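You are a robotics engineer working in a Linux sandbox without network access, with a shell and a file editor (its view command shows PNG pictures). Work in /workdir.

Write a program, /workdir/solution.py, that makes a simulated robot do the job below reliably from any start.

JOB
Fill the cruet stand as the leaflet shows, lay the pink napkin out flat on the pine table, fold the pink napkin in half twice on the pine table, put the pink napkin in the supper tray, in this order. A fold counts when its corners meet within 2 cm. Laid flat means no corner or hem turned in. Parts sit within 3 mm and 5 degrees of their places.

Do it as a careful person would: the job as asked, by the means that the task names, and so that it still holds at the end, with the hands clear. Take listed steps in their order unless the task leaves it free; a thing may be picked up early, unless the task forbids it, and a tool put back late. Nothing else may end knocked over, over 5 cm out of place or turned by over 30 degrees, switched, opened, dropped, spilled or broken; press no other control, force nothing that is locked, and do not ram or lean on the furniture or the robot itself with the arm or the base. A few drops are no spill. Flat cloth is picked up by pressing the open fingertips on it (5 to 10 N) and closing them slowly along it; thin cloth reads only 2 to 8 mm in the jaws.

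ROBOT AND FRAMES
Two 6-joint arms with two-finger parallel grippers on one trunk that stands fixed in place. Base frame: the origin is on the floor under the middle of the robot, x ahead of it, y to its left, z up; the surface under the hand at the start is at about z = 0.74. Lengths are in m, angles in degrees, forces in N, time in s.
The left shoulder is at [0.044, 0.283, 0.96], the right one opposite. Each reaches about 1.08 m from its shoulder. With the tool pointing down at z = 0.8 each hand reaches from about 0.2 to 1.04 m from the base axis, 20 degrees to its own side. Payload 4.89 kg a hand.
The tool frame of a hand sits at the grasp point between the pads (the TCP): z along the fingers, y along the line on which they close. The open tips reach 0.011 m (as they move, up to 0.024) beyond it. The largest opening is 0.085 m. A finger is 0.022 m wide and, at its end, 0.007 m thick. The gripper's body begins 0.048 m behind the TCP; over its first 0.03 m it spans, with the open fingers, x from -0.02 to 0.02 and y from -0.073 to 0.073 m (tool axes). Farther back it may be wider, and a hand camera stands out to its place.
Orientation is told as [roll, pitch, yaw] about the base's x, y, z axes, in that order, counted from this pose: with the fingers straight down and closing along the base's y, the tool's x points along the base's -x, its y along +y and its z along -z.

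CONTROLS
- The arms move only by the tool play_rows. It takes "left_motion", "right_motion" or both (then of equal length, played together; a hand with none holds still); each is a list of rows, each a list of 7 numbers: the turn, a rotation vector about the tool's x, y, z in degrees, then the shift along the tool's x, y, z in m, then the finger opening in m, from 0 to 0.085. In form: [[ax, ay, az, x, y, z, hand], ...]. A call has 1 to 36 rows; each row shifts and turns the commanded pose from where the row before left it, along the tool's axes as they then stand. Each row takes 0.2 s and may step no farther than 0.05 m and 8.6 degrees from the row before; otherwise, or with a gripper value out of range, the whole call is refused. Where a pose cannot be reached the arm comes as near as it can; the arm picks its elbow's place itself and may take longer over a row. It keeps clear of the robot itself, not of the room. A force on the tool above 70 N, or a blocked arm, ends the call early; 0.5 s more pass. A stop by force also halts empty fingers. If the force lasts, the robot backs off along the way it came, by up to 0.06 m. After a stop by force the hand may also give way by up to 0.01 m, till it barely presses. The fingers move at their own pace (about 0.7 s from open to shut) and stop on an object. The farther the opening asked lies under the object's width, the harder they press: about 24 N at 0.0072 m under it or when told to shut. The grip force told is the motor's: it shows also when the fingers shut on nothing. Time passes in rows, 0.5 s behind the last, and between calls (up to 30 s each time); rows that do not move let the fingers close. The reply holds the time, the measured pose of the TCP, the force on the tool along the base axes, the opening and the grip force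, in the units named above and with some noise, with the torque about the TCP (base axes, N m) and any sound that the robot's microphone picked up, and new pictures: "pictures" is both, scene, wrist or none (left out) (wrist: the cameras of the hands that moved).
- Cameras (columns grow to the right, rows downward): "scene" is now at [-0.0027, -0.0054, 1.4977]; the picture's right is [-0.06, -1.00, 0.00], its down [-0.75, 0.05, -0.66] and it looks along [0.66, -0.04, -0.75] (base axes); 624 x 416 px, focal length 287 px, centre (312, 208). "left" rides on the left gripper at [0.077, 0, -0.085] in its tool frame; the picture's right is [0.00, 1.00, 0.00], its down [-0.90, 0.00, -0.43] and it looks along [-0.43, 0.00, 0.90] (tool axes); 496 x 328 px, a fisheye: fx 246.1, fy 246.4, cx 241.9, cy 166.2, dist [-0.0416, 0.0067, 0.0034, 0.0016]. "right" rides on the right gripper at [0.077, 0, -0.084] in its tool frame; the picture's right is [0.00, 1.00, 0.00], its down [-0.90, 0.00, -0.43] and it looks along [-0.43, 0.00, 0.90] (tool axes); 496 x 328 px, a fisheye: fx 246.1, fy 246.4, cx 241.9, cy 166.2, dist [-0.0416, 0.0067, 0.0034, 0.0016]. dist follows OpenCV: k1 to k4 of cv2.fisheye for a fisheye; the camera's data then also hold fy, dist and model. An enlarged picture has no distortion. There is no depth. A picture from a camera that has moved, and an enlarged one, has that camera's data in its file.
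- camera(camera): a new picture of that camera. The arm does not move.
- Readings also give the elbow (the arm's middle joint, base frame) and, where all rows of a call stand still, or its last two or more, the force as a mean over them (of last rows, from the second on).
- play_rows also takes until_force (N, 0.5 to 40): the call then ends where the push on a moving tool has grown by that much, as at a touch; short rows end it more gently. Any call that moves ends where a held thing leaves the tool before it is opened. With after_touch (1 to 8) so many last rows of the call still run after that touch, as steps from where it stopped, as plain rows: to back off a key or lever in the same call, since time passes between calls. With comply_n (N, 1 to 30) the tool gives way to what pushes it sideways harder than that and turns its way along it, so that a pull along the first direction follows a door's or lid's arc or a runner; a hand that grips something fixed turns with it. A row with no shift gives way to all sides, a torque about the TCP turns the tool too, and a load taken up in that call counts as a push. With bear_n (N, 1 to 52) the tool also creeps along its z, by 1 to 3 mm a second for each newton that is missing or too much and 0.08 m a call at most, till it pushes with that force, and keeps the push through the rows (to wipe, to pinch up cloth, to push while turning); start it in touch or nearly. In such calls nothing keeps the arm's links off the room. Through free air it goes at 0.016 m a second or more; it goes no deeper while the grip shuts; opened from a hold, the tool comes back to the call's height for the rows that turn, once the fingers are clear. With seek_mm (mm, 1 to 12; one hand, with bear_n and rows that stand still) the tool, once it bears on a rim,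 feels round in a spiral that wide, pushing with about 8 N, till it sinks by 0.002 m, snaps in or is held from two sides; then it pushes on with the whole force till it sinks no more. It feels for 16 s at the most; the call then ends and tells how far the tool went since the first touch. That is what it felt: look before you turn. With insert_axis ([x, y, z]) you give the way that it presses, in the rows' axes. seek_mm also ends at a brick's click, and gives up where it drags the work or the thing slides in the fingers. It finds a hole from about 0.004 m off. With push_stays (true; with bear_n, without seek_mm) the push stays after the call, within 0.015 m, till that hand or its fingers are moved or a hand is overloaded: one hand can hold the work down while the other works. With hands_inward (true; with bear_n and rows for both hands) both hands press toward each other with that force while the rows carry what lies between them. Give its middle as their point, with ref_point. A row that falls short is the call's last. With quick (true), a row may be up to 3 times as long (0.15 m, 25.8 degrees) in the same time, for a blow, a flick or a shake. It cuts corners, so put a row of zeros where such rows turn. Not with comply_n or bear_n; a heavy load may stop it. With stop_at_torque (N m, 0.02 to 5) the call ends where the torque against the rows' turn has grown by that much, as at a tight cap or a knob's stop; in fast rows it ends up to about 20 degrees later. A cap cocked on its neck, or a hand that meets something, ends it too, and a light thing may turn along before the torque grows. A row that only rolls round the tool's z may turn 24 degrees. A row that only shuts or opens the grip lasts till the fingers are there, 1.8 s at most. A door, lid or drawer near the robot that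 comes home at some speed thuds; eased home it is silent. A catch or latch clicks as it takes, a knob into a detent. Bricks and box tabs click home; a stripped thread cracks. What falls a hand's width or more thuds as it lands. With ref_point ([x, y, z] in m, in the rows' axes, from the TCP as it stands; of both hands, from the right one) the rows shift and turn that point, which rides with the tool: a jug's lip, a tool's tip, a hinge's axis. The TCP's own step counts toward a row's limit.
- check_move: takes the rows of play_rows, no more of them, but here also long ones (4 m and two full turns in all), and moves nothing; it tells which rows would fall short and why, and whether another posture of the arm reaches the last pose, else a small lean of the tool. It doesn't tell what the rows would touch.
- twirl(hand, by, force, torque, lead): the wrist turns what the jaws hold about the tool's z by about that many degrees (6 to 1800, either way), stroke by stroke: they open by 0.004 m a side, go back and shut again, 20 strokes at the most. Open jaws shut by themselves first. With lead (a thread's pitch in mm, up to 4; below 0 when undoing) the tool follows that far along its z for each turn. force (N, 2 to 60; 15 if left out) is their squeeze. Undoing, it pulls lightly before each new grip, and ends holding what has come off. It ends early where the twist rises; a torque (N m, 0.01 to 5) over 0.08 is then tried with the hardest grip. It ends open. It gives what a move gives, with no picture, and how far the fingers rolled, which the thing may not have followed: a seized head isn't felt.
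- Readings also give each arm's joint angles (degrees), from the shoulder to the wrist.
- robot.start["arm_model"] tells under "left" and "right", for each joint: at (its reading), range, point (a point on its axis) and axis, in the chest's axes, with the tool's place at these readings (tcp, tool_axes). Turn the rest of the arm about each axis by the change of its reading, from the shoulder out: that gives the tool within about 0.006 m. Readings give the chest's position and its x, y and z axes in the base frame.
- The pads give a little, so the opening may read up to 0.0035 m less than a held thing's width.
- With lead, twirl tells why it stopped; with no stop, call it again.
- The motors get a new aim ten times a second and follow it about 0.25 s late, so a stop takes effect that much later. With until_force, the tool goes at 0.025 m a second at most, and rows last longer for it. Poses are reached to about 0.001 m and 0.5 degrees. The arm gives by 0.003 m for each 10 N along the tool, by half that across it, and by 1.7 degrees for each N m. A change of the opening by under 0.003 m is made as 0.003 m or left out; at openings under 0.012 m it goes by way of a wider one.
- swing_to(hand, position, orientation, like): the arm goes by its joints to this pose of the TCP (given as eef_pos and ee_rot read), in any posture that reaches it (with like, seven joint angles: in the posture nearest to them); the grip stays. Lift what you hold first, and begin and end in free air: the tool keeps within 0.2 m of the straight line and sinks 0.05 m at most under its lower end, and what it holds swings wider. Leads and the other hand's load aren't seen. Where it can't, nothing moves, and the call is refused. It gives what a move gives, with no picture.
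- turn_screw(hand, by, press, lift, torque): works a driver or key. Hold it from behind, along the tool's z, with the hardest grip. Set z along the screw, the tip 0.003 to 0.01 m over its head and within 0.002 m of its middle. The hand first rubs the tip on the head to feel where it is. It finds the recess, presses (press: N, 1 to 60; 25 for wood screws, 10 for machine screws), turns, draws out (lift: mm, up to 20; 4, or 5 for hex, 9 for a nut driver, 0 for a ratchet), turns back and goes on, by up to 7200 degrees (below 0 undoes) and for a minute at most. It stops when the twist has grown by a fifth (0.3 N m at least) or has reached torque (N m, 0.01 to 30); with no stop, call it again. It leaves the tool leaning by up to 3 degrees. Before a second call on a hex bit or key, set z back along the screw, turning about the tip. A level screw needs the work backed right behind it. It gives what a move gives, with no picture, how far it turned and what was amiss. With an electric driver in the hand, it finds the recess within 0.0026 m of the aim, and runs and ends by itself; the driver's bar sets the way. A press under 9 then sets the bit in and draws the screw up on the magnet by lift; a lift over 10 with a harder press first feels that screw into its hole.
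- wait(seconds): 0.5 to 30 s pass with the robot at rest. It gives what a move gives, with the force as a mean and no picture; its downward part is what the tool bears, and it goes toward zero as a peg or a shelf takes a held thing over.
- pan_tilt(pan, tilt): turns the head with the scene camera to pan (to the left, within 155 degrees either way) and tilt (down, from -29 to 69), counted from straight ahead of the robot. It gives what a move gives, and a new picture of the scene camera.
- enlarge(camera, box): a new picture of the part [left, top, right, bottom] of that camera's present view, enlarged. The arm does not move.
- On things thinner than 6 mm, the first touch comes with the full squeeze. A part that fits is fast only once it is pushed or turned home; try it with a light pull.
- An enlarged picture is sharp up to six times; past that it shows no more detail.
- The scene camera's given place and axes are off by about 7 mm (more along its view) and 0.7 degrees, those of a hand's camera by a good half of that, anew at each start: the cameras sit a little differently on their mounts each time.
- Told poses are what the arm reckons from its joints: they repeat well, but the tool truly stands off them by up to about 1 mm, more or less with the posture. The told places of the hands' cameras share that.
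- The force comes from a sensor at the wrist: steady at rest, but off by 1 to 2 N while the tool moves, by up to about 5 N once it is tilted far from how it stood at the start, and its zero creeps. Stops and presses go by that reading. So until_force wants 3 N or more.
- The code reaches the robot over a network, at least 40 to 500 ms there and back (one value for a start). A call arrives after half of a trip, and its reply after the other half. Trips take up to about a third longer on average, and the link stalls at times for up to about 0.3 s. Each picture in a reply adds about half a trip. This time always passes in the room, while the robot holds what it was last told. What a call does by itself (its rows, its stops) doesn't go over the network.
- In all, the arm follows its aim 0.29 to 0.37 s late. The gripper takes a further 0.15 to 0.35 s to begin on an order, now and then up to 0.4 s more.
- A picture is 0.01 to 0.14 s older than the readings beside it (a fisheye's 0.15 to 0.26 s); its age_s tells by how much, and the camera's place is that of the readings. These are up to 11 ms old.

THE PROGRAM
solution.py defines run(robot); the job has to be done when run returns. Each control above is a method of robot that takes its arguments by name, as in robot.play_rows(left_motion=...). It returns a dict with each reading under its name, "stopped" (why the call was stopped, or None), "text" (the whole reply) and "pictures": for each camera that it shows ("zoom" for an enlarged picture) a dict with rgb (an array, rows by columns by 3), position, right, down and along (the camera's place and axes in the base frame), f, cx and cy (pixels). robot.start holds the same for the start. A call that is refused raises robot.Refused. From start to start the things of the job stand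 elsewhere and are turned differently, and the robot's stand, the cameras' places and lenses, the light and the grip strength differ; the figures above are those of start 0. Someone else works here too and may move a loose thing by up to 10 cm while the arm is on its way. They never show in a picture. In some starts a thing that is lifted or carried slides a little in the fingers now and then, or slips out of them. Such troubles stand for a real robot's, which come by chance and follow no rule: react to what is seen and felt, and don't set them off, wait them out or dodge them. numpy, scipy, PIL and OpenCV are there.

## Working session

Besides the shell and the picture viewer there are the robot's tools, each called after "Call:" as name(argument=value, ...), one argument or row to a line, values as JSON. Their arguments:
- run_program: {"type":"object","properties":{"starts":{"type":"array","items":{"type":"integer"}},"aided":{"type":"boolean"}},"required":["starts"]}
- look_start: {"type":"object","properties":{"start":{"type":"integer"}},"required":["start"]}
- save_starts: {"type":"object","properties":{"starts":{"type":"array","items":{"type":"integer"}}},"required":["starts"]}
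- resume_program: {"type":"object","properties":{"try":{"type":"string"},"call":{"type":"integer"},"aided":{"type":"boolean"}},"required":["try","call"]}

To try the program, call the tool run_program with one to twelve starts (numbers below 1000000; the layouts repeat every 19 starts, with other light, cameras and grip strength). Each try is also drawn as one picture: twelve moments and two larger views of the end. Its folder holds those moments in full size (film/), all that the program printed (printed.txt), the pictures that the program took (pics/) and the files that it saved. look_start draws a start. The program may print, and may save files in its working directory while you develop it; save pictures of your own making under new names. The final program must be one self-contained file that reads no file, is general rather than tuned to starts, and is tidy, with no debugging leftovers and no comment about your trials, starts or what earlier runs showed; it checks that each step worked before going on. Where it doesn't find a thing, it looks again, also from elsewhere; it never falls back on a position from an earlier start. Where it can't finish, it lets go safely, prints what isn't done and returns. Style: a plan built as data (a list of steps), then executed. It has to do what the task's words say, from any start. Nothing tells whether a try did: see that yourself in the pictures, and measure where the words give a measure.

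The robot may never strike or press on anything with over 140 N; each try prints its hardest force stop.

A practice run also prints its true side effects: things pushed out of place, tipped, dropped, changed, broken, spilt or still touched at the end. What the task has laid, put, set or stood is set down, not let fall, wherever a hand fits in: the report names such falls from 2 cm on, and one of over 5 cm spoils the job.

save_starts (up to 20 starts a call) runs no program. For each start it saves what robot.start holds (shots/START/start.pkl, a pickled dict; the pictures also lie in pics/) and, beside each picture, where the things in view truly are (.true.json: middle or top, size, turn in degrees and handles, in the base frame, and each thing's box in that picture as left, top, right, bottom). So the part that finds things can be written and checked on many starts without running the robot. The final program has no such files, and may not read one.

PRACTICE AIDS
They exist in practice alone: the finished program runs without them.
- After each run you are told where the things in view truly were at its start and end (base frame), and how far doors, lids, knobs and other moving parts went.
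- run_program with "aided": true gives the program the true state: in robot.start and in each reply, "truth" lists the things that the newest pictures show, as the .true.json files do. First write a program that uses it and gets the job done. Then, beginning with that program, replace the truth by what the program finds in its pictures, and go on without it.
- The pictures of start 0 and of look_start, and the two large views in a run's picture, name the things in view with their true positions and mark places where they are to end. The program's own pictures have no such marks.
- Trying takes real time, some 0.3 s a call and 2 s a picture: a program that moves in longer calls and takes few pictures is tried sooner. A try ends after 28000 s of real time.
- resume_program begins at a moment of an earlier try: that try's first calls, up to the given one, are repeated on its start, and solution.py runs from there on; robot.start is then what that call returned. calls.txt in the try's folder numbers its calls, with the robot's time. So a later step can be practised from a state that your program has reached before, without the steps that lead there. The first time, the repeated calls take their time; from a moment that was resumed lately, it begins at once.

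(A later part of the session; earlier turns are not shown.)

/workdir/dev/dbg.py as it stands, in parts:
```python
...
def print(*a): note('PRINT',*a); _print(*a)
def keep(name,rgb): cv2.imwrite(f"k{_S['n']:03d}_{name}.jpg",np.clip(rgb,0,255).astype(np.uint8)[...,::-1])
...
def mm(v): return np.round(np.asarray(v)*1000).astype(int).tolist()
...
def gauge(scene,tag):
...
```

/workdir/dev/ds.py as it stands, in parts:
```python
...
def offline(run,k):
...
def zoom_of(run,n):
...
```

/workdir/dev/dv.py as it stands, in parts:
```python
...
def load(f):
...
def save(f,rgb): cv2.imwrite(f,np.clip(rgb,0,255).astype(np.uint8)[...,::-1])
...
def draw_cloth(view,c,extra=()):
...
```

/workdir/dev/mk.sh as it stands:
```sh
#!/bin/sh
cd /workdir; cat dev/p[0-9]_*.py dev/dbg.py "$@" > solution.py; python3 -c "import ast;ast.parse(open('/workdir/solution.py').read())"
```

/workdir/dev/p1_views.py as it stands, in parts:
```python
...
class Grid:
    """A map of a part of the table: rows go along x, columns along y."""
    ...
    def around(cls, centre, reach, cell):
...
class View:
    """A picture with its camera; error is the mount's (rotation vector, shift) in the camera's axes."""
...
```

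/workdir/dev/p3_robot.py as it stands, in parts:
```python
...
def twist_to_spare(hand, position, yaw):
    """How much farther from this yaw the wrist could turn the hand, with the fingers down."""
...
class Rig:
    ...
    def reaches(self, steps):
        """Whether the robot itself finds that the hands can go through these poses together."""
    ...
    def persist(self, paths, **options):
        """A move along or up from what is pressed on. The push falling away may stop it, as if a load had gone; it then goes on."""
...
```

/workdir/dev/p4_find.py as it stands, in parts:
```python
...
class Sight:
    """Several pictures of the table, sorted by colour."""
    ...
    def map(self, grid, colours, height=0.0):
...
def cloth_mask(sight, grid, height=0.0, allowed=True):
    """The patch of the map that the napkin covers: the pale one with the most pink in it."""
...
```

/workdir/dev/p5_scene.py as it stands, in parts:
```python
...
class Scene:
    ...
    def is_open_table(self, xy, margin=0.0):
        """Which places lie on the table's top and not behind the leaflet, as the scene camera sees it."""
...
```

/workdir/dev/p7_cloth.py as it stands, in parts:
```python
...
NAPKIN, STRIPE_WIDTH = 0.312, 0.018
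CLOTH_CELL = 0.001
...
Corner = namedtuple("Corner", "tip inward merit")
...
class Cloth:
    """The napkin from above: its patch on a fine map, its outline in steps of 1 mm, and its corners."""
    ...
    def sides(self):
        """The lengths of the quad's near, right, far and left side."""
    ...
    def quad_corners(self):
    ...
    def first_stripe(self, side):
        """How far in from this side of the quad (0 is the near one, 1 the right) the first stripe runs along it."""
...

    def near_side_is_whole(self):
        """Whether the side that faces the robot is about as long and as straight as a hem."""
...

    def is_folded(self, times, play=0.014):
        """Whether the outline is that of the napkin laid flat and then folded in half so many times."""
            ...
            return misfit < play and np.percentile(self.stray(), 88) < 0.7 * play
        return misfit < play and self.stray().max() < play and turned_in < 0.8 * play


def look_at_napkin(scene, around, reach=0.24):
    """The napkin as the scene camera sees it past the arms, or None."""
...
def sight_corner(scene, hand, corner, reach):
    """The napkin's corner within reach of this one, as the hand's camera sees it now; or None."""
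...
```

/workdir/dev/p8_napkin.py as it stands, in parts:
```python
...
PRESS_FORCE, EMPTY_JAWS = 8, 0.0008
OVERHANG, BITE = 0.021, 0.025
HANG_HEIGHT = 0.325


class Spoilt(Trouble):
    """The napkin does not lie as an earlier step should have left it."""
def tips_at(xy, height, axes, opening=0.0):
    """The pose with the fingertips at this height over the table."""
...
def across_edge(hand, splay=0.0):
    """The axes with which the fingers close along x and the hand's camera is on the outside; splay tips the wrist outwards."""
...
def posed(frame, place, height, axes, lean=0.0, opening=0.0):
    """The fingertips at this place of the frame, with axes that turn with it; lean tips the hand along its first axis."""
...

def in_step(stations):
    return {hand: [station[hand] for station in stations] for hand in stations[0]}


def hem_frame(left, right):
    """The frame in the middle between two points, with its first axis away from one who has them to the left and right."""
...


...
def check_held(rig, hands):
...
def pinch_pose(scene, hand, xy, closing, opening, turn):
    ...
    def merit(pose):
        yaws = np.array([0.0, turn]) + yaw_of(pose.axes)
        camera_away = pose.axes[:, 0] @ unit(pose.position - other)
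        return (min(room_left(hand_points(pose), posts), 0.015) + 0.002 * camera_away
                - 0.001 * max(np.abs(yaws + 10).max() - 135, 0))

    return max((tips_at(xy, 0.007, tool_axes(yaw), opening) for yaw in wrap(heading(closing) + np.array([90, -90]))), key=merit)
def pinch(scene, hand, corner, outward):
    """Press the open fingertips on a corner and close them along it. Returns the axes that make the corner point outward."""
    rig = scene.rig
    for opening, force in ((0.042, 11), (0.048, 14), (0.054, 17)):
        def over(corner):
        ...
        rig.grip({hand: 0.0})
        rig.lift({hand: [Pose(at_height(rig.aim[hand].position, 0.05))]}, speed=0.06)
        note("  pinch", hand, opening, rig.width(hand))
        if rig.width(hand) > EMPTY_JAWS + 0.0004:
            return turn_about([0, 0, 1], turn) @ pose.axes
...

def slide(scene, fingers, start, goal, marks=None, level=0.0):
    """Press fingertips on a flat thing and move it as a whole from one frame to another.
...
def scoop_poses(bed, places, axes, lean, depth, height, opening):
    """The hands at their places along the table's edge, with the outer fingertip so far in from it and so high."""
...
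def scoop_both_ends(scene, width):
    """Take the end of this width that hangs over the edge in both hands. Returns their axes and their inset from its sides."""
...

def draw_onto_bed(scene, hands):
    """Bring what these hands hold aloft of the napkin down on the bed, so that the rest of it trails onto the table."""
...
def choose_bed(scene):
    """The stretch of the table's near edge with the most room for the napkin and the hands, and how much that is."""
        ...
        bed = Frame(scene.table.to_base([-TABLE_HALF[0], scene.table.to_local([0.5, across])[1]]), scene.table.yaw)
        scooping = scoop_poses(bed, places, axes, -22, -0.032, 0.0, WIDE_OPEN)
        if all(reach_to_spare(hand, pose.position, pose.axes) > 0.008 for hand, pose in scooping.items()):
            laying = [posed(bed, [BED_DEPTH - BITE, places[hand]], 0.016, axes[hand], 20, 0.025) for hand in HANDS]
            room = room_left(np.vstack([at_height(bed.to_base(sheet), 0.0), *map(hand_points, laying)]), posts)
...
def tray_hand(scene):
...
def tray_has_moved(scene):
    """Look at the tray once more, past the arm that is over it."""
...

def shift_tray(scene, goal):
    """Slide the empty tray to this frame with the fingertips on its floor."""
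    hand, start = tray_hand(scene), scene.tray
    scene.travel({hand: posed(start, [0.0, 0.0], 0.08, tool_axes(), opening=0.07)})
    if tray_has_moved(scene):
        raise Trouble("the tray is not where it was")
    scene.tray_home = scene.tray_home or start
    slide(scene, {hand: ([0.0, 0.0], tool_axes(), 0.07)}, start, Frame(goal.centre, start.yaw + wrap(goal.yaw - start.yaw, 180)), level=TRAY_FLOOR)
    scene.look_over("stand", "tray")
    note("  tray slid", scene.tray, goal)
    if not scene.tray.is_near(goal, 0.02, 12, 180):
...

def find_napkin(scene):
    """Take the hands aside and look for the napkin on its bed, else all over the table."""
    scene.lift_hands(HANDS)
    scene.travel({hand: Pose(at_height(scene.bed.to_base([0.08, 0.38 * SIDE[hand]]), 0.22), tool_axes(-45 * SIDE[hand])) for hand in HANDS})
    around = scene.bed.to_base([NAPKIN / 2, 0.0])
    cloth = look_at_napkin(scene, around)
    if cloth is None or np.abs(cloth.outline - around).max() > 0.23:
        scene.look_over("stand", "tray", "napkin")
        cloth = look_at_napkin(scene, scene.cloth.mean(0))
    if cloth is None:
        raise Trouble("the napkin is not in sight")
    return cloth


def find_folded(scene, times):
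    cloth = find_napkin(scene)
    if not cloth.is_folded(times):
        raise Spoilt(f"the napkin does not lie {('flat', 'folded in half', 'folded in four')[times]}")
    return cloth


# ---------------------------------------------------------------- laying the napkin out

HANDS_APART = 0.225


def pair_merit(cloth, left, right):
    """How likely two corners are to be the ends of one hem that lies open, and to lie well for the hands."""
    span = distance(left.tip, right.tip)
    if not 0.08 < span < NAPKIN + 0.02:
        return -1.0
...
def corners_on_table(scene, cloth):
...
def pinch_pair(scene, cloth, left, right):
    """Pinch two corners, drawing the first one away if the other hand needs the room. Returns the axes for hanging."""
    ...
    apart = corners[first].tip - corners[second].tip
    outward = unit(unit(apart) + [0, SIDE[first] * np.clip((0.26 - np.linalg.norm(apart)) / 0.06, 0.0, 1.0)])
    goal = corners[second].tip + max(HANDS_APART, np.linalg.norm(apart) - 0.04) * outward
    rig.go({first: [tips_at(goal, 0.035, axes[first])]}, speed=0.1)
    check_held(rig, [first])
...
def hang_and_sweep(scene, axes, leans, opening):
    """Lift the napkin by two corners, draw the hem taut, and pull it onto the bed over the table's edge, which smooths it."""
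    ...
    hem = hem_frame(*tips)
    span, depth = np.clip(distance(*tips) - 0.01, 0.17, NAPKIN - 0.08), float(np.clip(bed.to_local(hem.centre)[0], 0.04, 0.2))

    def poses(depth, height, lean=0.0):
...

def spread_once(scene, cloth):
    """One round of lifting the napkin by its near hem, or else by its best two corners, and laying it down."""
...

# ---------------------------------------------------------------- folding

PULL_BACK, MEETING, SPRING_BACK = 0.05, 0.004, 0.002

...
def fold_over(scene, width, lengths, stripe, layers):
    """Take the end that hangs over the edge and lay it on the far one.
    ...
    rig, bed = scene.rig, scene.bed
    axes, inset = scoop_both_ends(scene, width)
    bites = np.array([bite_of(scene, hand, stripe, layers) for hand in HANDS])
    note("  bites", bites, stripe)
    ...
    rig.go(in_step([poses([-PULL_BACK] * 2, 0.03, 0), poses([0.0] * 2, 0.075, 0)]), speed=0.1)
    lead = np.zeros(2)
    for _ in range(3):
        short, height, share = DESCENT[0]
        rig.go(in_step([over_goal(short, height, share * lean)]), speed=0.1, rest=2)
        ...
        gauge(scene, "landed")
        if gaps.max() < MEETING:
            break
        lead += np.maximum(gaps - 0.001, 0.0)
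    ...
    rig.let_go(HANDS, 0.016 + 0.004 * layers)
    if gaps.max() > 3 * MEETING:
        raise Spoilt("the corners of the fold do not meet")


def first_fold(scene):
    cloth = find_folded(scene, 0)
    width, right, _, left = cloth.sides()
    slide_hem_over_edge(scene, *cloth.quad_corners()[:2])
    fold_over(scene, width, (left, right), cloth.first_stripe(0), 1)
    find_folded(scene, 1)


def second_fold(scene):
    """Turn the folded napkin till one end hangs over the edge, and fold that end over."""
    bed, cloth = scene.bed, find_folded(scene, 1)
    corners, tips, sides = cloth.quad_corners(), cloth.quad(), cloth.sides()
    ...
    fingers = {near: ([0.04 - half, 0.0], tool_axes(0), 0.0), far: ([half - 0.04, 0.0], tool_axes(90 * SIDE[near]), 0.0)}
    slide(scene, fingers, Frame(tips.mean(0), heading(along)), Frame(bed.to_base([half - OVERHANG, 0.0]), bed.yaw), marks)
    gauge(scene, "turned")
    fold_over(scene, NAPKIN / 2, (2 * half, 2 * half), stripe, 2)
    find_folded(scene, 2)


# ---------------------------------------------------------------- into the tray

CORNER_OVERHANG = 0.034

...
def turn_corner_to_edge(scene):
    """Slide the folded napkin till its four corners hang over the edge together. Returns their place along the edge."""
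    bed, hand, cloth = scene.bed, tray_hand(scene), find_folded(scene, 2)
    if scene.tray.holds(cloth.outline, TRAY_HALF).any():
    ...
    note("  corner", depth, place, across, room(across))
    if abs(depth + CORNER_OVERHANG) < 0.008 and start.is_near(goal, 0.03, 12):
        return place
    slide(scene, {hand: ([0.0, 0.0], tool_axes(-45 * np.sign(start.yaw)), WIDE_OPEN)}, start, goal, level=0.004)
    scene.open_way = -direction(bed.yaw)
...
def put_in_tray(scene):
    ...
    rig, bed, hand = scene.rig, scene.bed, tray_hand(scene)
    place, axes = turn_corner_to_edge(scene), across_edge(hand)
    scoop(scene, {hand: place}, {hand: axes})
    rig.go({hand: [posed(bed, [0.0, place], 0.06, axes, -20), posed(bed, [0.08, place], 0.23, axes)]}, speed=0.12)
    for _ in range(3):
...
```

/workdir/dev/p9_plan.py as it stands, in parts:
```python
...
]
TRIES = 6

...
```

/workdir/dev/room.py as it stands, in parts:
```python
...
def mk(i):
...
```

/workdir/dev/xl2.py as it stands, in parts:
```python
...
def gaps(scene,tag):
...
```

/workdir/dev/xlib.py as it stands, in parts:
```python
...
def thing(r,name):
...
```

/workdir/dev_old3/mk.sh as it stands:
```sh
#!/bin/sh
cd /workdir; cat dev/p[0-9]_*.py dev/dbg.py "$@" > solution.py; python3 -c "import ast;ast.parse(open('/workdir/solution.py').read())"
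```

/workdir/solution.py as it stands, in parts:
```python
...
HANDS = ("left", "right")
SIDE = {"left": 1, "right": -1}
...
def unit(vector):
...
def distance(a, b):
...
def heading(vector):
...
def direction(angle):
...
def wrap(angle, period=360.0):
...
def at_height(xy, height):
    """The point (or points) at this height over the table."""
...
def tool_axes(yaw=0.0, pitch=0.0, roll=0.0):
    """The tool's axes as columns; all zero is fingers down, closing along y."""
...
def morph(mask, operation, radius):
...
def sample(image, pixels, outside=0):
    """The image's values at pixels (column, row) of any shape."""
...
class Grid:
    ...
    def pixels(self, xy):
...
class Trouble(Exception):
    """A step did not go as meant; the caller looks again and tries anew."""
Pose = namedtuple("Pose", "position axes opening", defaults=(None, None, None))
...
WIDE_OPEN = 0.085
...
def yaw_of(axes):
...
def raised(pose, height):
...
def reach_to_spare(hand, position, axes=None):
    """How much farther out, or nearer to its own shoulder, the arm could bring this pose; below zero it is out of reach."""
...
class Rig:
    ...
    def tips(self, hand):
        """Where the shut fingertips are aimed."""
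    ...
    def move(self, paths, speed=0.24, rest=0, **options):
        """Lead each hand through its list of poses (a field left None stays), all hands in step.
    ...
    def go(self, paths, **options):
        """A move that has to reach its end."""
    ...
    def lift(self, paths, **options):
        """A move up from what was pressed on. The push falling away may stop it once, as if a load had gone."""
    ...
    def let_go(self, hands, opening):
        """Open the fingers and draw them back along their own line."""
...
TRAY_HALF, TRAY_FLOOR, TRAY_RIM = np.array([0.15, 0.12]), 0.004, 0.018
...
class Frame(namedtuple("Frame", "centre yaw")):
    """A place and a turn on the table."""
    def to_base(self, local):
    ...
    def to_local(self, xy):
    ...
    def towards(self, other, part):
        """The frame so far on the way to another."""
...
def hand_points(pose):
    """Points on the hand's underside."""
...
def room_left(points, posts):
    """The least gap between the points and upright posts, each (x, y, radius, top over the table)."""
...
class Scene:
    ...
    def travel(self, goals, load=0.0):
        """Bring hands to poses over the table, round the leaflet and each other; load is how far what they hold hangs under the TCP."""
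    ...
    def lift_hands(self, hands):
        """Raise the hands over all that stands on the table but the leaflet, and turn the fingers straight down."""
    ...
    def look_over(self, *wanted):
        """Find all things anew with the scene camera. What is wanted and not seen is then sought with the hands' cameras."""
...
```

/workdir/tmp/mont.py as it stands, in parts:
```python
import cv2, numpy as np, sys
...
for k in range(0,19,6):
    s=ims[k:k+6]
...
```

```bash
cd /workdir; python3 - <<'EOF'
def sub(path, old, new):
    s=open(path).read()
    assert s.count(old)==1, (path, old, s.count(old))
    open(path,'w').write(s.replace(old,new))
def between(path, first, last, new):
    s=open(path).read()
    assert s.count(first)==1, (first, s.count(first))
    i=s.index(first); j=s.index(last,i)
    open(path,'w').write(s[:i]+new+s[j:])
p='dev/p7_cloth.py'
between(p,'    def near_side_is_whole(self):','    def is_folded(','''    def front(self, yaw):
        """The two points, left and right, that lie farthest apart with room for a finger on the side that looks against this yaw."""
        frame, lanes = Frame(self.centre, yaw), np.arange(-0.22, 0.22, 0.002)
        depth, across = frame.to_local(self.outline).T
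        within = np.abs(across - lanes[:, None]) < 0.002
        near, far = np.where(within, depth, 1.0).min(1), np.where(within, depth, -1.0).max(1)
        leading = np.flatnonzero((ndimage.maximum_filter1d(near, 29) < depth.min() + 0.025) & (far - near > 0.065))
        return frame.to_base(np.column_stack([near, lanes])[leading[[-1, 0]]] if len(leading) else np.zeros((2, 2)))

    def area_beside(self, other):
        """How much of this patch lies well outside another."""
        covered = sample(morph(other.mask, cv2.MORPH_DILATE, 10).astype(np.float32), other.grid.pixels(self.grid.xy[self.mask]))
        return float(np.sum(covered < 0.5)) * self.grid.cell ** 2

''')
sub(p,'turned_in < 0.8 * play','turned_in < play')
sub(p,'def is_folded(self, times, play=0.014):','def is_folded(self, times, play):')

p='dev/p8_napkin.py'
between(p,'def in_step(stations):','def hem_frame','')
sub(p,'''        yaws = np.array([0.0, turn]) + yaw_of(pose.axes)
        camera_away = pose.axes[:, 0] @ unit(pose.position - other)
        return (min(room_left(hand_points(pose), posts), 0.015) + 0.002 * camera_away
                - 0.001 * max(np.abs(yaws + 10).max() - 135, 0))
''','''        twist = min(twist_to_spare(hand, xy, yaw_of(pose.axes) + part) for part in (0.0, turn))
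        camera_away = pose.axes[:, 0] @ unit(pose.position - other)
        return min(room_left(hand_points(pose), posts), 0.015) + 0.002 * camera_away + 0.001 * min(twist, 25)
''')
sub(p,'((0.042, 11), (0.048, 14), (0.054, 17))','((0.046, 13), (0.052, 15), (0.058, 17))')
sub(p,'''        rig.lift({hand: [Pose(at_height(rig.aim[hand].position, 0.05))]}, speed=0.06)
        note("  pinch", hand, opening, rig.width(hand))
''','''        rig.persist({hand: [Pose(at_height(rig.aim[hand].position, 0.05))]}, speed=0.06)
        note("  pinch", hand, opening, rig.width(hand) * 1000)
''')
between(p,'def slide(scene, fingers','def draw_onto_bed','''def finger_poses(fingers, frame, height):
    """fingers gives each hand's place, axes and opening in the frame of a flat thing."""
    return {hand: posed(frame, place, height, axes, opening=opening) for hand, (place, axes, opening) in fingers.items()}


def slide(rig, fingers, start, goal, level):
    """Press the fingertips on the flat thing under them, whose top is at this level, and move it from one frame to another."""
    def poses(part, height):
        return finger_poses(fingers, start.towards(goal, part), level + height)

    rig.go(in_step([poses(0, 0.025)]), speed=0.12)
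    if rig.move(in_step([poses(0, 0.009)]), until_force=8):
        raise Trouble("the fingertips met something in their way")
    rig.move({hand: [Pose()] * 6 for hand in fingers}, bear_n=PRESS_FORCE)
    sunk = {hand: rig.aim[hand].position[2] - pose.position[2] for hand, pose in poses(0, 0.0).items()}
    way = max(distance(poses(0, 0)[hand].position, poses(1, 0)[hand].position) for hand in fingers)
    count = int(max(way / 0.012, abs(wrap(goal.yaw - start.yaw)) / 5, 2))
    rig.persist(in_step([{hand: raised(pose, sunk[hand]) for hand, pose in poses(part, 0.0).items()}
                         for part in np.arange(1, count + 1) / count]), speed=0.1, rest=1, bear_n=PRESS_FORCE)
    rig.persist(in_step([poses(1, 0.06)]))


def slide_napkin(scene, cloth, fingers, start, goal, marks=None, level=0.0):
    """Slide the napkin if it still lies as it was seen. marks are two pairs of a hand and a corner, by which the start is set right."""
    scene.travel(finger_poses(fingers, start, level + 0.07))
    if marks:
        seen = [sight_corner(scene, hand, corner, 0.02) for hand, corner in marks]
        moved = not any(seen)
        expected = hem_frame(*(corner.tip for _, corner in marks))
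        found = hem_frame(*((sighted or corner).tip for sighted, (_, corner) in zip(seen, marks)))
        start = Frame(found.to_base(expected.to_local(start.centre)), start.yaw + found.yaw - expected.yaw)
    else:
        now = look_at_napkin(scene, cloth.centre)
        moved = now is not None and now.area_beside(cloth) > 0.002
        note("  beside", now and now.area_beside(cloth))
    if moved:
        raise Trouble("the napkin is not where it was")
    slide(scene.rig, fingers, start, goal, level)


def slide_hem_over_edge(scene, cloth, hem, span, marks=None):
    """Slide the napkin, with the hands this far apart behind the hem, till that hangs over the table's edge."""
    fingers = {hand: ([0.04, span / 2 * SIDE[hand]], across_edge(hand), 0.0) for hand in HANDS}
    slide_napkin(scene, cloth, fingers, hem, Frame(scene.bed.to_base([-OVERHANG, 0.0]), scene.bed.yaw), marks)


class Scoop(namedtuple("Scoop", "edge places splay sway lean")):
    """How hands at their places along the table's edge get one finger under what hangs over it.

    splay tips the wrists apart, and sway tips them both away from the nearer shoulder.
    """

    def axes(self):
        return {hand: across_edge(hand, self.splay - self.sway * SIDE[hand] * np.sign(self.edge.centre[1])) for hand in self.places}

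    def poses(self, depth, height, opening=WIDE_OPEN):
        """The hands with the outer fingertip so far in from the edge and so high."""
        inner = direction(-self.lean) * opening / 2
        return {hand: posed(self.edge, [depth + inner[0], self.places[hand]], height + inner[1], axes, self.lean, opening)
                for hand, axes in self.axes().items()}

    def approach(self):
        """From above, round the hem and under it, as deep as the inner finger allows."""
        dip = WIDE_OPEN * np.sin(np.radians(self.lean)) + 0.0105
        return [self.poses(-0.025, 0.05), self.poses(-0.03, -0.01), self.poses(-0.022, dip), self.poses(-0.004, dip)]

    def closing(self):
        return [self.poses(-0.004, 0.002)] + [self.poses(0.002, 0.006, opening) for opening in np.linspace(WIDE_OPEN, 0.008, 9)]


def scoop(scene, places, splay=0, leans=(-30,), inset=None):
    """Take what hangs over the table's edge by its two faces, and return the hands' axes.

    With an inset the hands take it so far in from its sides, as their cameras see those.
    """
    rig, bed = scene.rig, scene.bed
    tighter = Frame(bed.to_base([-0.005, 0.008 * np.sign(bed.centre[1])]), bed.yaw)
    ways = (Scoop(bed, places, splay, sway, lean) for lean in leans for sway in (0, 5, 10, MOST_SWAY))
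    way = next((way for way in ways if rig.reaches(way._replace(edge=tighter).approach())), None)
    if way is None:
        raise Trouble("the hands cannot get under the table's edge")
    scene.travel(way.approach()[0])
    for hand in places if inset else ():
        side = Corner(bed.to_base([0.0, places[hand] + inset * SIDE[hand]]), direction(bed.yaw - 45 * SIDE[hand]), 0.0)
        side = sight_corner(scene, hand, side, 0.02)
        if side is None:
            raise Trouble("the napkin does not hang over the table's edge")
        way = way._replace(places={**way.places, hand: bed.to_local(side.tip)[1] - inset * SIDE[hand]})
    rig.go(in_step(way.approach()[1:-1]), speed=0.1)
    rig.go(in_step(way.approach()[-1:] + way.closing()), speed=0.05)
    rig.go(in_step([way.poses(0.002, 0.006, 0.0)]), rest=4)
    gauge(scene, f"scooped {way.lean} {way.sway}")
    check_held(rig, places)
    return way.axes()


''')
sub(p,'HANG_HEIGHT = 0.325\n','HANG_HEIGHT, MOST_SWAY = 0.325, 15\n')
sub(p,'''        scooping = scoop_poses(bed, places, axes, -22, -0.032, 0.0, WIDE_OPEN)
        if all(reach_to_spare(hand, pose.position, pose.axes) > 0.008 for hand, pose in scooping.items()):
''','''        scooping = Scoop(bed, places, 0, MOST_SWAY, -30).approach()
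        if all(reach_to_spare(hand, pose.position, pose.axes) > 0.033 for poses in scooping for hand, pose in poses.items()):
''')
between(p,'def shift_tray(scene, goal):','    scene.look_over("stand", "tray")\n    note("  tray slid"','''def shift_tray(scene, goal):
    """Slide the empty tray to this frame with the fingertips on its floor."""
    start, fingers = scene.tray, {tray_hand(scene): ([0.0, 0.0], tool_axes(), 0.07)}
    scene.travel(finger_poses(fingers, start, 0.08))
    if tray_has_moved(scene):
        raise Trouble("the tray is not where it was")
    scene.tray_home = scene.tray_home or start
    slide(scene.rig, fingers, start, Frame(goal.centre, start.yaw + wrap(goal.yaw - start.yaw, 180)), TRAY_FLOOR)
''')
between(p,'def find_napkin(scene):','    scene.lift_hands(HANDS)','''def see_napkin(scene):
    """Take the hands aside and look for the napkin on its bed, else all over the table."""
''')
between(p,'def find_folded(scene, times):','def pair_merit','''def find_napkin(scene):
    """See the napkin; what hangs over the table's edge is first drawn back onto it."""
    for _ in range(4):
        cloth = see_napkin(scene)
        overhang = -scene.bed.to_local(cloth.outline)[:, 0].min()
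        if overhang < 0.006:
            return cloth
        note("  overhang", overhang)
        start = Frame(cloth.centre, scene.bed.yaw)
        inside = ndimage.distance_transform_edt(cloth.mask) * cloth.grid.cell
        margin = min(0.8 * inside.max(), 0.05)
        places = start.to_local(cloth.grid.xy[inside >= margin])
        fingers = {HANDS[int(cloth.centre[1] < 0)]: (places[np.argmax(places[:, 0] - np.abs(places[:, 1]) / 2)], tool_axes(), 1.5 * margin)}
        slide_napkin(scene, cloth, fingers, start, Frame(start.to_base([overhang + 0.018, 0.0]), start.yaw))
    raise Trouble("the napkin hangs over the table's edge")


def check_folded(cloth, times):
    if not cloth.is_folded(times, 0.015 if times else 0.022):
        raise Spoilt(f"the napkin does not lie {('flat', 'folded in half', 'folded in four')[times]}")
    return cloth


# ---------------------------------------------------------------- laying the napkin out

HANDS_APART = 0.225
LAYERED = 0.65      # a napkin that has been folded covers less than this share of its area


''')
sub(p,'''    outward = unit(unit(apart) + [0, SIDE[first] * np.clip((0.26 - np.linalg.norm(apart)) / 0.06, 0.0, 1.0)])
    goal = corners[second].tip + max(HANDS_APART, np.linalg.norm(apart) - 0.04) * outward
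''','''    outward = heading(unit(apart) + [0, SIDE[first] * np.clip((0.26 - np.linalg.norm(apart)) / 0.06, 0.0, 1.0)])
    posts = scene.posts(cloth=False)

    def room(goal):
        pose = tips_at(goal, 0.035, axes[first])
        return min(0.015, room_left(hand_points(pose), posts), reach_to_spare(first, pose.position), scene.bed.to_local(goal)[0] - 0.03)

    goal = max((corners[second].tip + max(HANDS_APART, np.linalg.norm(apart) - 0.04) * direction(outward + turn)
                for turn in (0, 15, -15, 30, -30)), key=room)
''')
between(p,'def spread_once(scene, cloth):','# ---------------------------------------------------------------- folding','''def spread_once(scene, cloth, misses):
    """Lift the napkin by its near side if that lies open, else by two corners, and lay it down; after misses, in other ways."""
    fronts = [cloth.front(scene.bed.yaw + turn) for turn in sorted(range(-50, 51, 5), key=abs)]
    front = max(fronts, key=lambda front: distance(*front) * (0.85 + 0.15 * direction(hem_frame(*front).yaw)[0]))
    span = min(distance(*front), NAPKIN - 0.056)
    note("  front", mm(front), span, misses)
    if span > (0.17 if cloth.area > 0.55 * NAPKIN ** 2 else 0.235) and misses % 3 < 2:
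        slide_hem_over_edge(scene, cloth, hem_frame(*front), span - 0.012)
        hang_and_sweep(scene, scoop(scene, {hand: span / 2 * SIDE[hand] for hand in HANDS}), (40, 30, 20, 10), 0.02)
    else:
        pairs = sorted(itertools.permutations(corners_on_table(scene, cloth), 2), key=lambda pair: -pair_merit(cloth, *pair))
        note("  pair", pairs[misses // 3 % len(pairs)])
        hang_and_sweep(scene, pinch_pair(scene, cloth, *pairs[misses // 3 % len(pairs)]), (20, 10, 0), 0.05)


def shake_out(scene, cloth, misses):
    """Lift the napkin by the tip of a fold alone, so that its layers fall apart, and lay it down again."""
    rig = scene.rig
    corners = sorted(corners_on_table(scene, cloth), key=lambda corner: corner.merit + corner.inward @ unit(corner.tip - cloth.centre))
    corner = corners[misses // 2 % len(corners)]
    hand = HANDS[int(scene.bed.to_local(corner.tip)[1] < 0)]
    axes = pinch(scene, hand, corner, direction(scene.bed.yaw))
    rig.go({hand: [tips_at(cloth.centre, 0.2, axes), tips_at(scene.bed.to_base([0.06, 0.0]), 0.38, axes)]}, speed=0.18, rest=5)
    check_held(rig, [hand])
    draw_onto_bed(scene, [hand])
    rig.let_go([hand], 0.05)


def spread_napkin(scene):
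    """Spread the napkin round by round. The more rounds it has had, the more of a curl its corners may keep."""
    for play in np.linspace(0.014, 0.0215, 6):
        cloth = find_napkin(scene)
        if cloth.is_folded(0, play):
            return
        share = cloth.area / NAPKIN ** 2
        layered = share < scene.share_to_beat
        scene.misses += 1
        (shake_out if layered else spread_once)(scene, cloth, scene.misses - 1)
        scene.misses, scene.share_to_beat = 0, 0.0 if layered else min(share + 0.02, LAYERED)
    raise Trouble("the napkin does not lie flat")


''')
sub(p,'PULL_BACK, MEETING, SPRING_BACK = 0.05, 0.004, 0.002','PULL_BACK, MEETING, SPRING_BACK = 0.05, 0.009, 0.002')
sub(p,'''    axes, inset = scoop_both_ends(scene, width)
    bites''','''    inset, splay = (0.032, 0) if layers == 1 else (0.018, 9)
    axes = scoop(scene, {hand: (width / 2 - inset) * SIDE[hand] for hand in HANDS}, splay, inset=inset)
    scene.share_to_beat = LAYERED
    bites''')
sub(p,'''    lead = np.zeros(2)
    for _ in range(3):
''','''    lead = np.zeros(2)
    for last_landing in (False, True):
''')
sub(p,'''        if gaps.max() < MEETING:
            break''','''        if last_landing or gaps.max() < MEETING:
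            break''')
sub(p,'''    if gaps.max() > 3 * MEETING:
        raise Spoilt("the corners of the fold do not meet")
''','''    cloth = check_folded(find_napkin(scene), layers)
    note("  top stripe", cloth.first_stripe(2), stripe, mm(cloth.sides()))
''')
between(p,'def first_fold(scene):','def second_fold','''def first_fold(scene):
    cloth = check_folded(find_napkin(scene), 0)
    width, right, _, left = cloth.sides()
    corners = cloth.quad_corners()[:2]
    slide_hem_over_edge(scene, cloth, hem_frame(*(corner.tip for corner in corners)), width - 0.07, list(zip(HANDS, corners)))
    fold_over(scene, width, (left, right), cloth.first_stripe(0), 1)


''')
sub(p,'bed, cloth = scene.bed, find_folded(scene, 1)','bed, cloth = scene.bed, check_folded(find_napkin(scene), 1)')
sub(p,'''    slide(scene, fingers, Frame(tips.mean(0), heading(along)), Frame(bed.to_base([half - OVERHANG, 0.0]), bed.yaw), marks)
''','''    slide_napkin(scene, cloth, fingers, Frame(tips.mean(0), heading(along)), Frame(bed.to_base([half - OVERHANG, 0.0]), bed.yaw), marks)
''')
sub(p,'''    find_folded(scene, 2)


# ----''','''

# ----''')
sub(p,'CORNER_OVERHANG = 0.034','CORNER_OVERHANG = 0.026')
sub(p,'tray_hand(scene), find_folded(scene, 2)','tray_hand(scene), check_folded(see_napkin(scene), 2)')
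sub(p,'abs(depth + CORNER_OVERHANG) < 0.008','abs(depth + CORNER_OVERHANG) < 0.006')
sub(p,'slide(scene, {hand: ([0.0, 0.0], tool_axes(-45 * np.sign(start.yaw)), WIDE_OPEN)}, start, goal, level=0.004)','slide_napkin(scene, cloth, {hand: ([0.0, 0.0], tool_axes(-45 * np.sign(start.yaw)), WIDE_OPEN)}, start, goal, level=0.004)')
sub(p,'''    place, axes = turn_corner_to_edge(scene), across_edge(hand)
    scoop(scene, {hand: place}, {hand: axes})
''','''    place = turn_corner_to_edge(scene)
    axes = scoop(scene, {hand: place}, leans=(-40, -35, -30))[hand]
''')
sub('dev/p9_plan.py','TRIES = 6','TRIES = 8')
EOF
cat >> dev/dbg.py <<'EOF'
TRIES=3
_note=note
def note(*a):
    _note(*a)
    if _t.time()-_t0>2100 and a[0]=='STEP' or _t.time()-_t0>2400 and a[0]=='  front': _note('TIMEOUT'); raise RuntimeError('too long')
EOF
sh dev/mk.sh; python3 -m pyflakes solution.py 2>&1 | head; cat > dev/e11.py <<'EOF'
exec(open('/workdir/dev/room.py').read().split("if __name__")[0])
for i in range(19):
    out=[]
    for dt in (0,0.06,0.09,0.12):
        s,xe=mk(i); s.tray=Frame(s.tray.centre+[0,-dt],s.tray.yaw)
        bed,room=choose_bed(s)
        sp=[min(reach_to_spare(h,p.position,p.axes) for ps in Scoop(bed,{h:0.125*SIDE[h] for h in HANDS},0,sw,-30).approach() for h,p in ps.items()) for sw in (0,5,10,15)]
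        out.append(f'{room*1000:3.0f}@{bed.centre[1]:5.2f} {mm(sp)}')
    print(i,round(xe,2),' | '.join(out))
EOF
python3 dev/e11.py
```

```text
python3.13: No module named pyflakesTraceback (most recent call last):
  File "/workdir/dev/e11.py", line 1, in <module>
    exec(open('/workdir/dev/room.py').read().split("if __name__")[0])
    ~~~~^^^^^^^^^^^^^^^^^^^^^^^^^^^^^^^^^^^^^^^^^^^^^^^^^^^^^^^^^^^^^
  File "<string>", line 2
    exec(open('/workdir/dev/lay.py').read().split("
                                                  ^
SyntaxError: unterminated string literal (detected at line 2)
```

```bash
cd /workdir; sed -i '1s/.*/exec(open("\/workdir\/dev\/room.py").read().rsplit("if __name__",1)[0])/' dev/e11.py; python3 dev/e11.py; cat dev/names.py; python3 dev/names.py
```

```text
0 0.45 -11@ 0.00 [134, 119, 105, 93] |   1@-0.13 [53, 65, 79, 94] |  15@-0.15 [44, 55, 68, 82] |  24@-0.16 [40, 50, 62, 76]
1 0.45  60@ 0.00 [134, 119, 105, 93] |  60@ 0.00 [134, 119, 105, 93] |  60@ 0.00 [134, 119, 105, 93] |  60@ 0.00 [134, 119, 105, 93]
2 0.35  42@ 0.03 [47, 65, 61, 45] |  54@ 0.02 [55, 70, 53, 37] |  60@-0.02 [55, 70, 53, 37] |  60@-0.02 [55, 70, 53, 37]
3 0.45  19@-0.04 [106, 122, 133, 119] |  31@-0.08 [81, 95, 110, 127] |  42@-0.10 [69, 83, 97, 113] |  54@-0.11 [64, 77, 91, 107]
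4 0.4  19@ 0.08 [42, 58, 75, 93] |  28@ 0.02 [86, 100, 84, 70] |  44@ 0.01 [93, 92, 76, 63] |  54@ 0.00 [101, 84, 69, 56]
5 0.35  19@-0.10 [-7, 9, 27, 46] |  19@-0.10 [-7, 9, 27, 46] |  19@-0.10 [-7, 9, 27, 46] |  19@-0.10 [-7, 9, 27, 46]
6 0.4  60@ 0.10 [29, 44, 60, 78] |  60@ 0.04 [71, 87, 99, 84] |  60@ 0.01 [93, 92, 76, 63] |  60@ 0.00 [101, 84, 69, 56]
7 0.5  41@-0.08 [122, 135, 149, 164] |  60@-0.10 [112, 124, 137, 152] |  60@-0.10 [112, 124, 137, 152] |  60@-0.10 [112, 124, 137, 152]
8 0.45  20@-0.04 [106, 122, 133, 119] |  36@-0.06 [93, 108, 124, 133] |  41@-0.10 [69, 83, 97, 113] |  41@-0.10 [69, 83, 97, 113]
9 0.45  -3@-0.04 [106, 122, 133, 119] |  24@-0.06 [93, 108, 124, 133] |  24@-0.06 [93, 108, 124, 133] |  30@-0.11 [64, 77, 91, 107]
10 0.4  -1@-0.09 [36, 51, 68, 85] |  19@-0.12 [17, 31, 47, 63] |  19@-0.13 [11, 25, 40, 56] |  19@-0.13 [11, 25, 40, 56]
11 0.45  60@ 0.02 [120, 133, 119, 106] |  60@ 0.00 [134, 119, 105, 93] |  60@ 0.00 [134, 119, 105, 93] |  60@ 0.00 [134, 119, 105, 93]
12 0.45  21@ 0.04 [106, 122, 133, 119] |  47@ 0.01 [127, 126, 112, 100] |  52@ 0.00 [134, 119, 105, 93] |  52@ 0.00 [134, 119, 105, 93]
13 0.4  60@ 0.00 [101, 84, 69, 56] |  60@ 0.00 [101, 84, 69, 56] |  60@ 0.00 [101, 84, 69, 56] |  60@ 0.00 [101, 84, 69, 56]
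14 0.45  51@ 0.01 [127, 126, 112, 100] |  60@ 0.00 [134, 119, 105, 93] |  60@ 0.00 [134, 119, 105, 93] |  60@ 0.00 [134, 119, 105, 93]
15 0.5  14@-0.07 [128, 141, 155, 171] |  33@-0.11 [107, 118, 131, 146] |  43@-0.13 [98, 108, 121, 134] |  49@-0.14 [93, 103, 115, 129]
16 0.4  -3@-0.14 [6, 19, 33, 49] |  20@-0.16 [-5, 7, 21, 36] |  20@-0.16 [-5, 7, 21, 36] |  20@-0.16 [-5, 7, 21, 36]
17 0.4  -2@-0.08 [42, 58, 75, 93] |  24@-0.10 [29, 44, 60, 78] |  24@-0.10 [29, 44, 60, 78] |  32@-0.15 [0, 13, 27, 43]
18 0.5  42@ 0.08 [122, 135, 149, 164] |  60@ 0.05 [139, 153, 168, 164] |  60@ 0.02 [157, 169, 156, 145] |  60@ 0.00 [170, 157, 144, 134]
import dis,builtins,sys,types,ast
src=open(sys.argv[1] if len(sys.argv)>1 else '/workdir/solution.py').read()
code=compile(src,'s','exec'); defined={i.argval for i in dis.get_instructions(code) if i.opname=='STORE_NAME'}; used=set()
def walk(c):
    for i in dis.get_instructions(c):
        if i.opname in('LOAD_GLOBAL','LOAD_NAME'):
            used.add(i.argval)
            if i.opname=='LOAD_GLOBAL' and i.argval not in defined and not hasattr(builtins,i.argval): print('undefined',i.argval,'in',c.co_name)
    for k in c.co_consts:
        if isinstance(k,types.CodeType): walk(k)
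walk(code); print('unused:',sorted(defined-used))
t=ast.parse(src); attrs={n.attr for n in ast.walk(t) if isinstance(n,ast.Attribute)}
print('unused methods:',[f.name for c in t.body if isinstance(c,ast.ClassDef) for f in c.body if isinstance(f,ast.FunctionDef) and f.name not in attrs and not f.name.startswith('__')])
unused: ['START', '__doc__', 'jaws', 'snapshot']
unused methods: []
```

```bash
cd /workdir; cat > dev/e12.py <<'EOF'
exec(open('/workdir/dev/ds.py').read())
def show_cloth(*a): pass
def cloth_at(run,n):
    scene,sight,st=offline(run,0); scene.bed=Frame(*st['bed'])
    view=View(load(zoom_of(run,n)),st['errors']['scene']); s=Sight([view]); around=scene.bed.to_base([NAPKIN/2,0]); grid=Grid.around(around,0.28,CLOTH_CELL)
    allowed=scene.is_open_table(grid.xy)|scene.is_open_table(grid.xy+[0.02,0])
    return scene,view,Cloth(grid,cloth_mask(s,grid,0.002,allowed),s.map(grid,['pink'],0.002))
if __name__=='__main__':
  fs=[]
  for s,n in ((0,230),(0,264),(0,288),(1,206),(5,215),(7,209),(12,215),(16,236),(16,261),(16,333)):
    scene,view,cloth=cloth_at(f'046_start{s}',n)
    fronts=[cloth.front(scene.bed.yaw + turn) for turn in sorted(range(-50, 51, 5), key=abs)]
    front=max(fronts, key=lambda front: distance(*front) * (0.85 + 0.15 * direction(hem_frame(*front).yaw)[0]))
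    h=hem_frame(*front); sp=distance(*front)
    print(s,n,round(cloth.area/NAPKIN**2,2),round(sp,3),round(h.yaw))
    save(f'tmp/f{s}_{n}.png',draw_cloth(view,cloth,list(front)+[h.to_base([0.04,(sp-0.012)/2*k]) for k in (1,-1)])); fs.append(f'tmp/f{s}_{n}.png')
  os.system('python3 dev/mont.py tmp/m.png 5 330 '+' '.join(fs))
EOF
python3 dev/e12.py
```

```text
0 230 0.35 0.132 1Traceback (most recent call last):
  File "/workdir/dev/e12.py", line 11, in <module>
    scene,view,cloth=cloth_at(f'046_start{s}',n)
                     ~~~~~~~~^^^^^^^^^^^^^^^^^^^
  File "/workdir/dev/e12.py", line 7, in cloth_at
    return scene,view,Cloth(grid,cloth_mask(s,grid,0.002,allowed),s.map(grid,['pink'],0.002))
                      ~~~~~^^^^^^^^^^^^^^^^^^^^^^^^^^^^^^^^^^^^^^^^^^^^^^^^^^^^^^^^^^^^^^^^^^
  File "/workdir/dev/p7_cloth.py", line 26, in __init__
    self.area = float(mask.sum()) * grid.cell ** 2
                      ^^^^^^^^
AttributeError: 'NoneType' object has no attribute 'sum'
```

View /workdir/tmp/m.png

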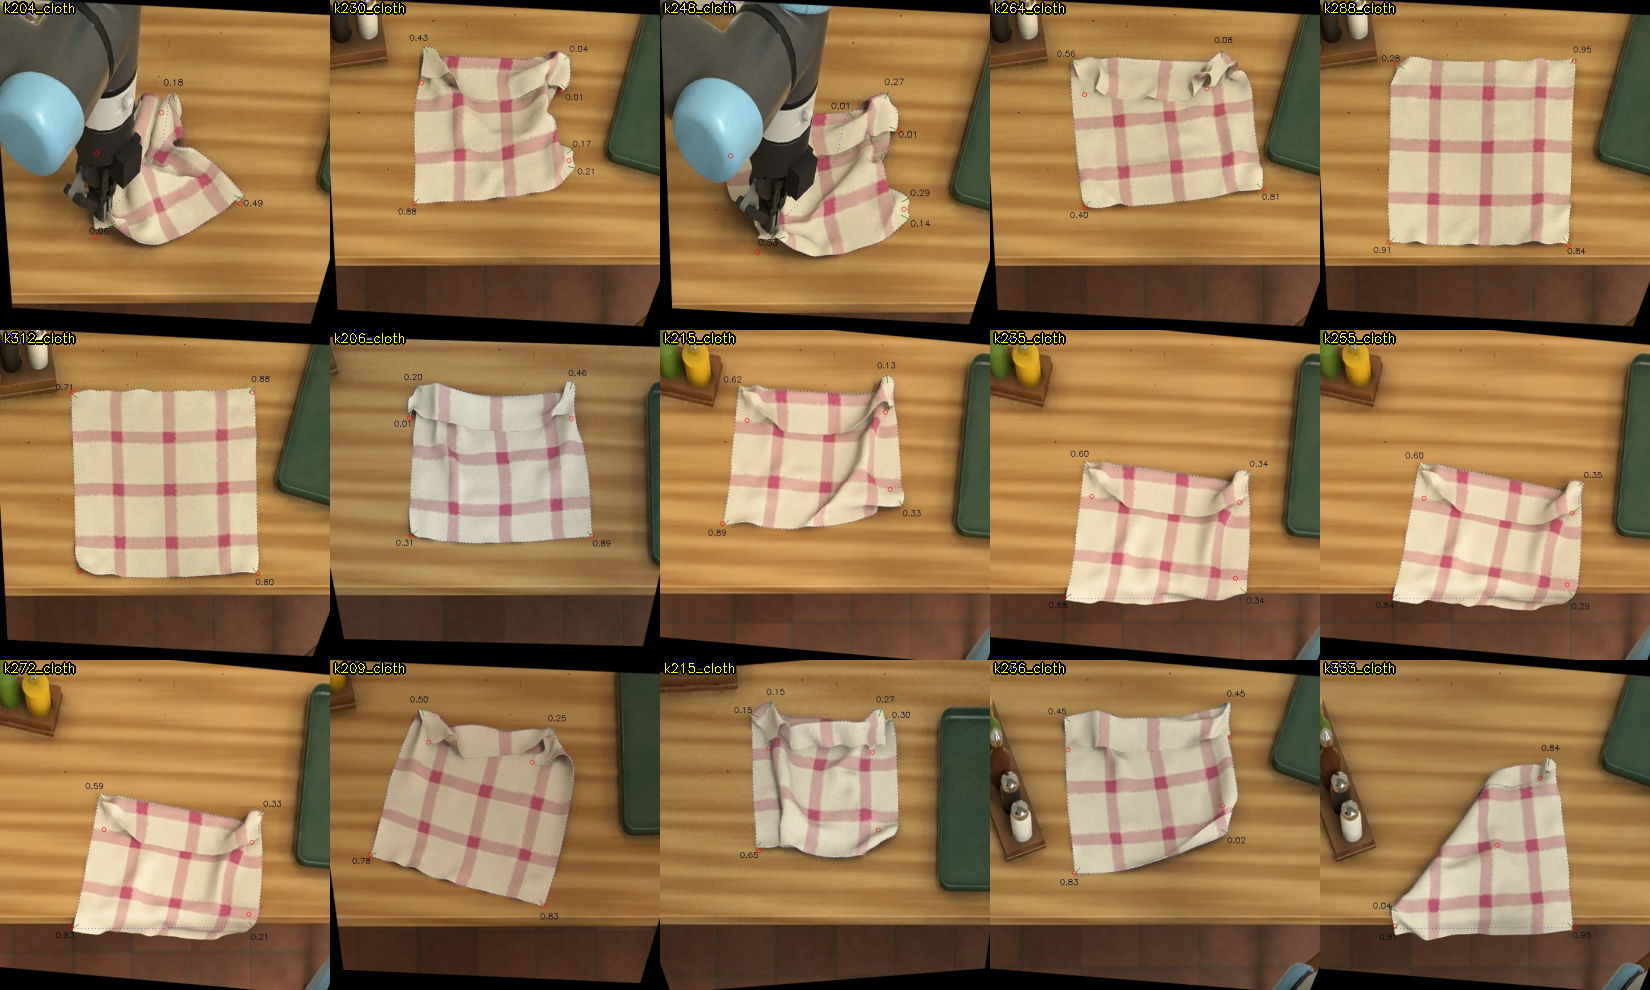

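```bash
cd /workdir; sed -i 's/((0,230),(0,264),(0,288),(1,206)/((1,230),(1,206)/' dev/e12.py; rm tmp/m.png; python3 dev/e12.py; grep -c " enlarge " runs/046_start0/moves.txt; ls runs/046_start0/pics/*_zoom.png | wc -l
```

```text
1 230 1.02 0.256 0
1 206 0.77 0.254 0
5 215 0.66 0.21 2
7 209 0.84 0.254 -16
12 215 0.57 0.156 -4
16 236 0.71 0.216 15
16 261 0.63 0.252 -48
16 333 0.6 0.25 0
239
239
```

```bash
cd /workdir; python3 - <<'EOF'
def sub(path, old, new):
    s=open(path).read()
    assert s.count(old)==1, (path, old, s.count(old))
    open(path,'w').write(s.replace(old,new))
p='dev/p8_napkin.py'
sub(p,'def scoop(scene, places, splay=0, leans=(-30,), inset=None):','def scoop(scene, places, leans=(-30,), inset=None):')
sub(p,'''    tighter = Frame(''','''    splay = np.interp(places["left"] - places["right"], [0.12, 0.2], [9, 0]) if len(places) > 1 else 0
    tighter = Frame(''')
sub(p,'''    inset, splay = (0.032, 0) if layers == 1 else (0.018, 9)
    axes = scoop(scene, {hand: (width / 2 - inset) * SIDE[hand] for hand in HANDS}, splay, inset=inset)
''','''    inset = 0.032 if layers == 1 else 0.018
    axes = scoop(scene, {hand: (width / 2 - inset) * SIDE[hand] for hand in HANDS}, inset=inset)
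''')
sub(p,'span > (0.17 if','span > (0.15 if')
sub(p,'''    span, depth = np.clip(distance(*tips) - 0.01, 0.17, NAPKIN - 0.08), float(np.clip(bed.to_local(hem.centre)[0], 0.04, 0.2))
''','''    span = np.clip(distance(*tips) - 0.01, min(distance(*tips), 0.17), NAPKIN - 0.08)
    depth = float(np.clip(bed.to_local(hem.centre)[0], 0.04, 0.2))
''')
EOF
sh dev/mk.sh; python3 dev/names.py
```

```text
unused: ['START', '__doc__', 'jaws', 'snapshot']
unused methods: []
```

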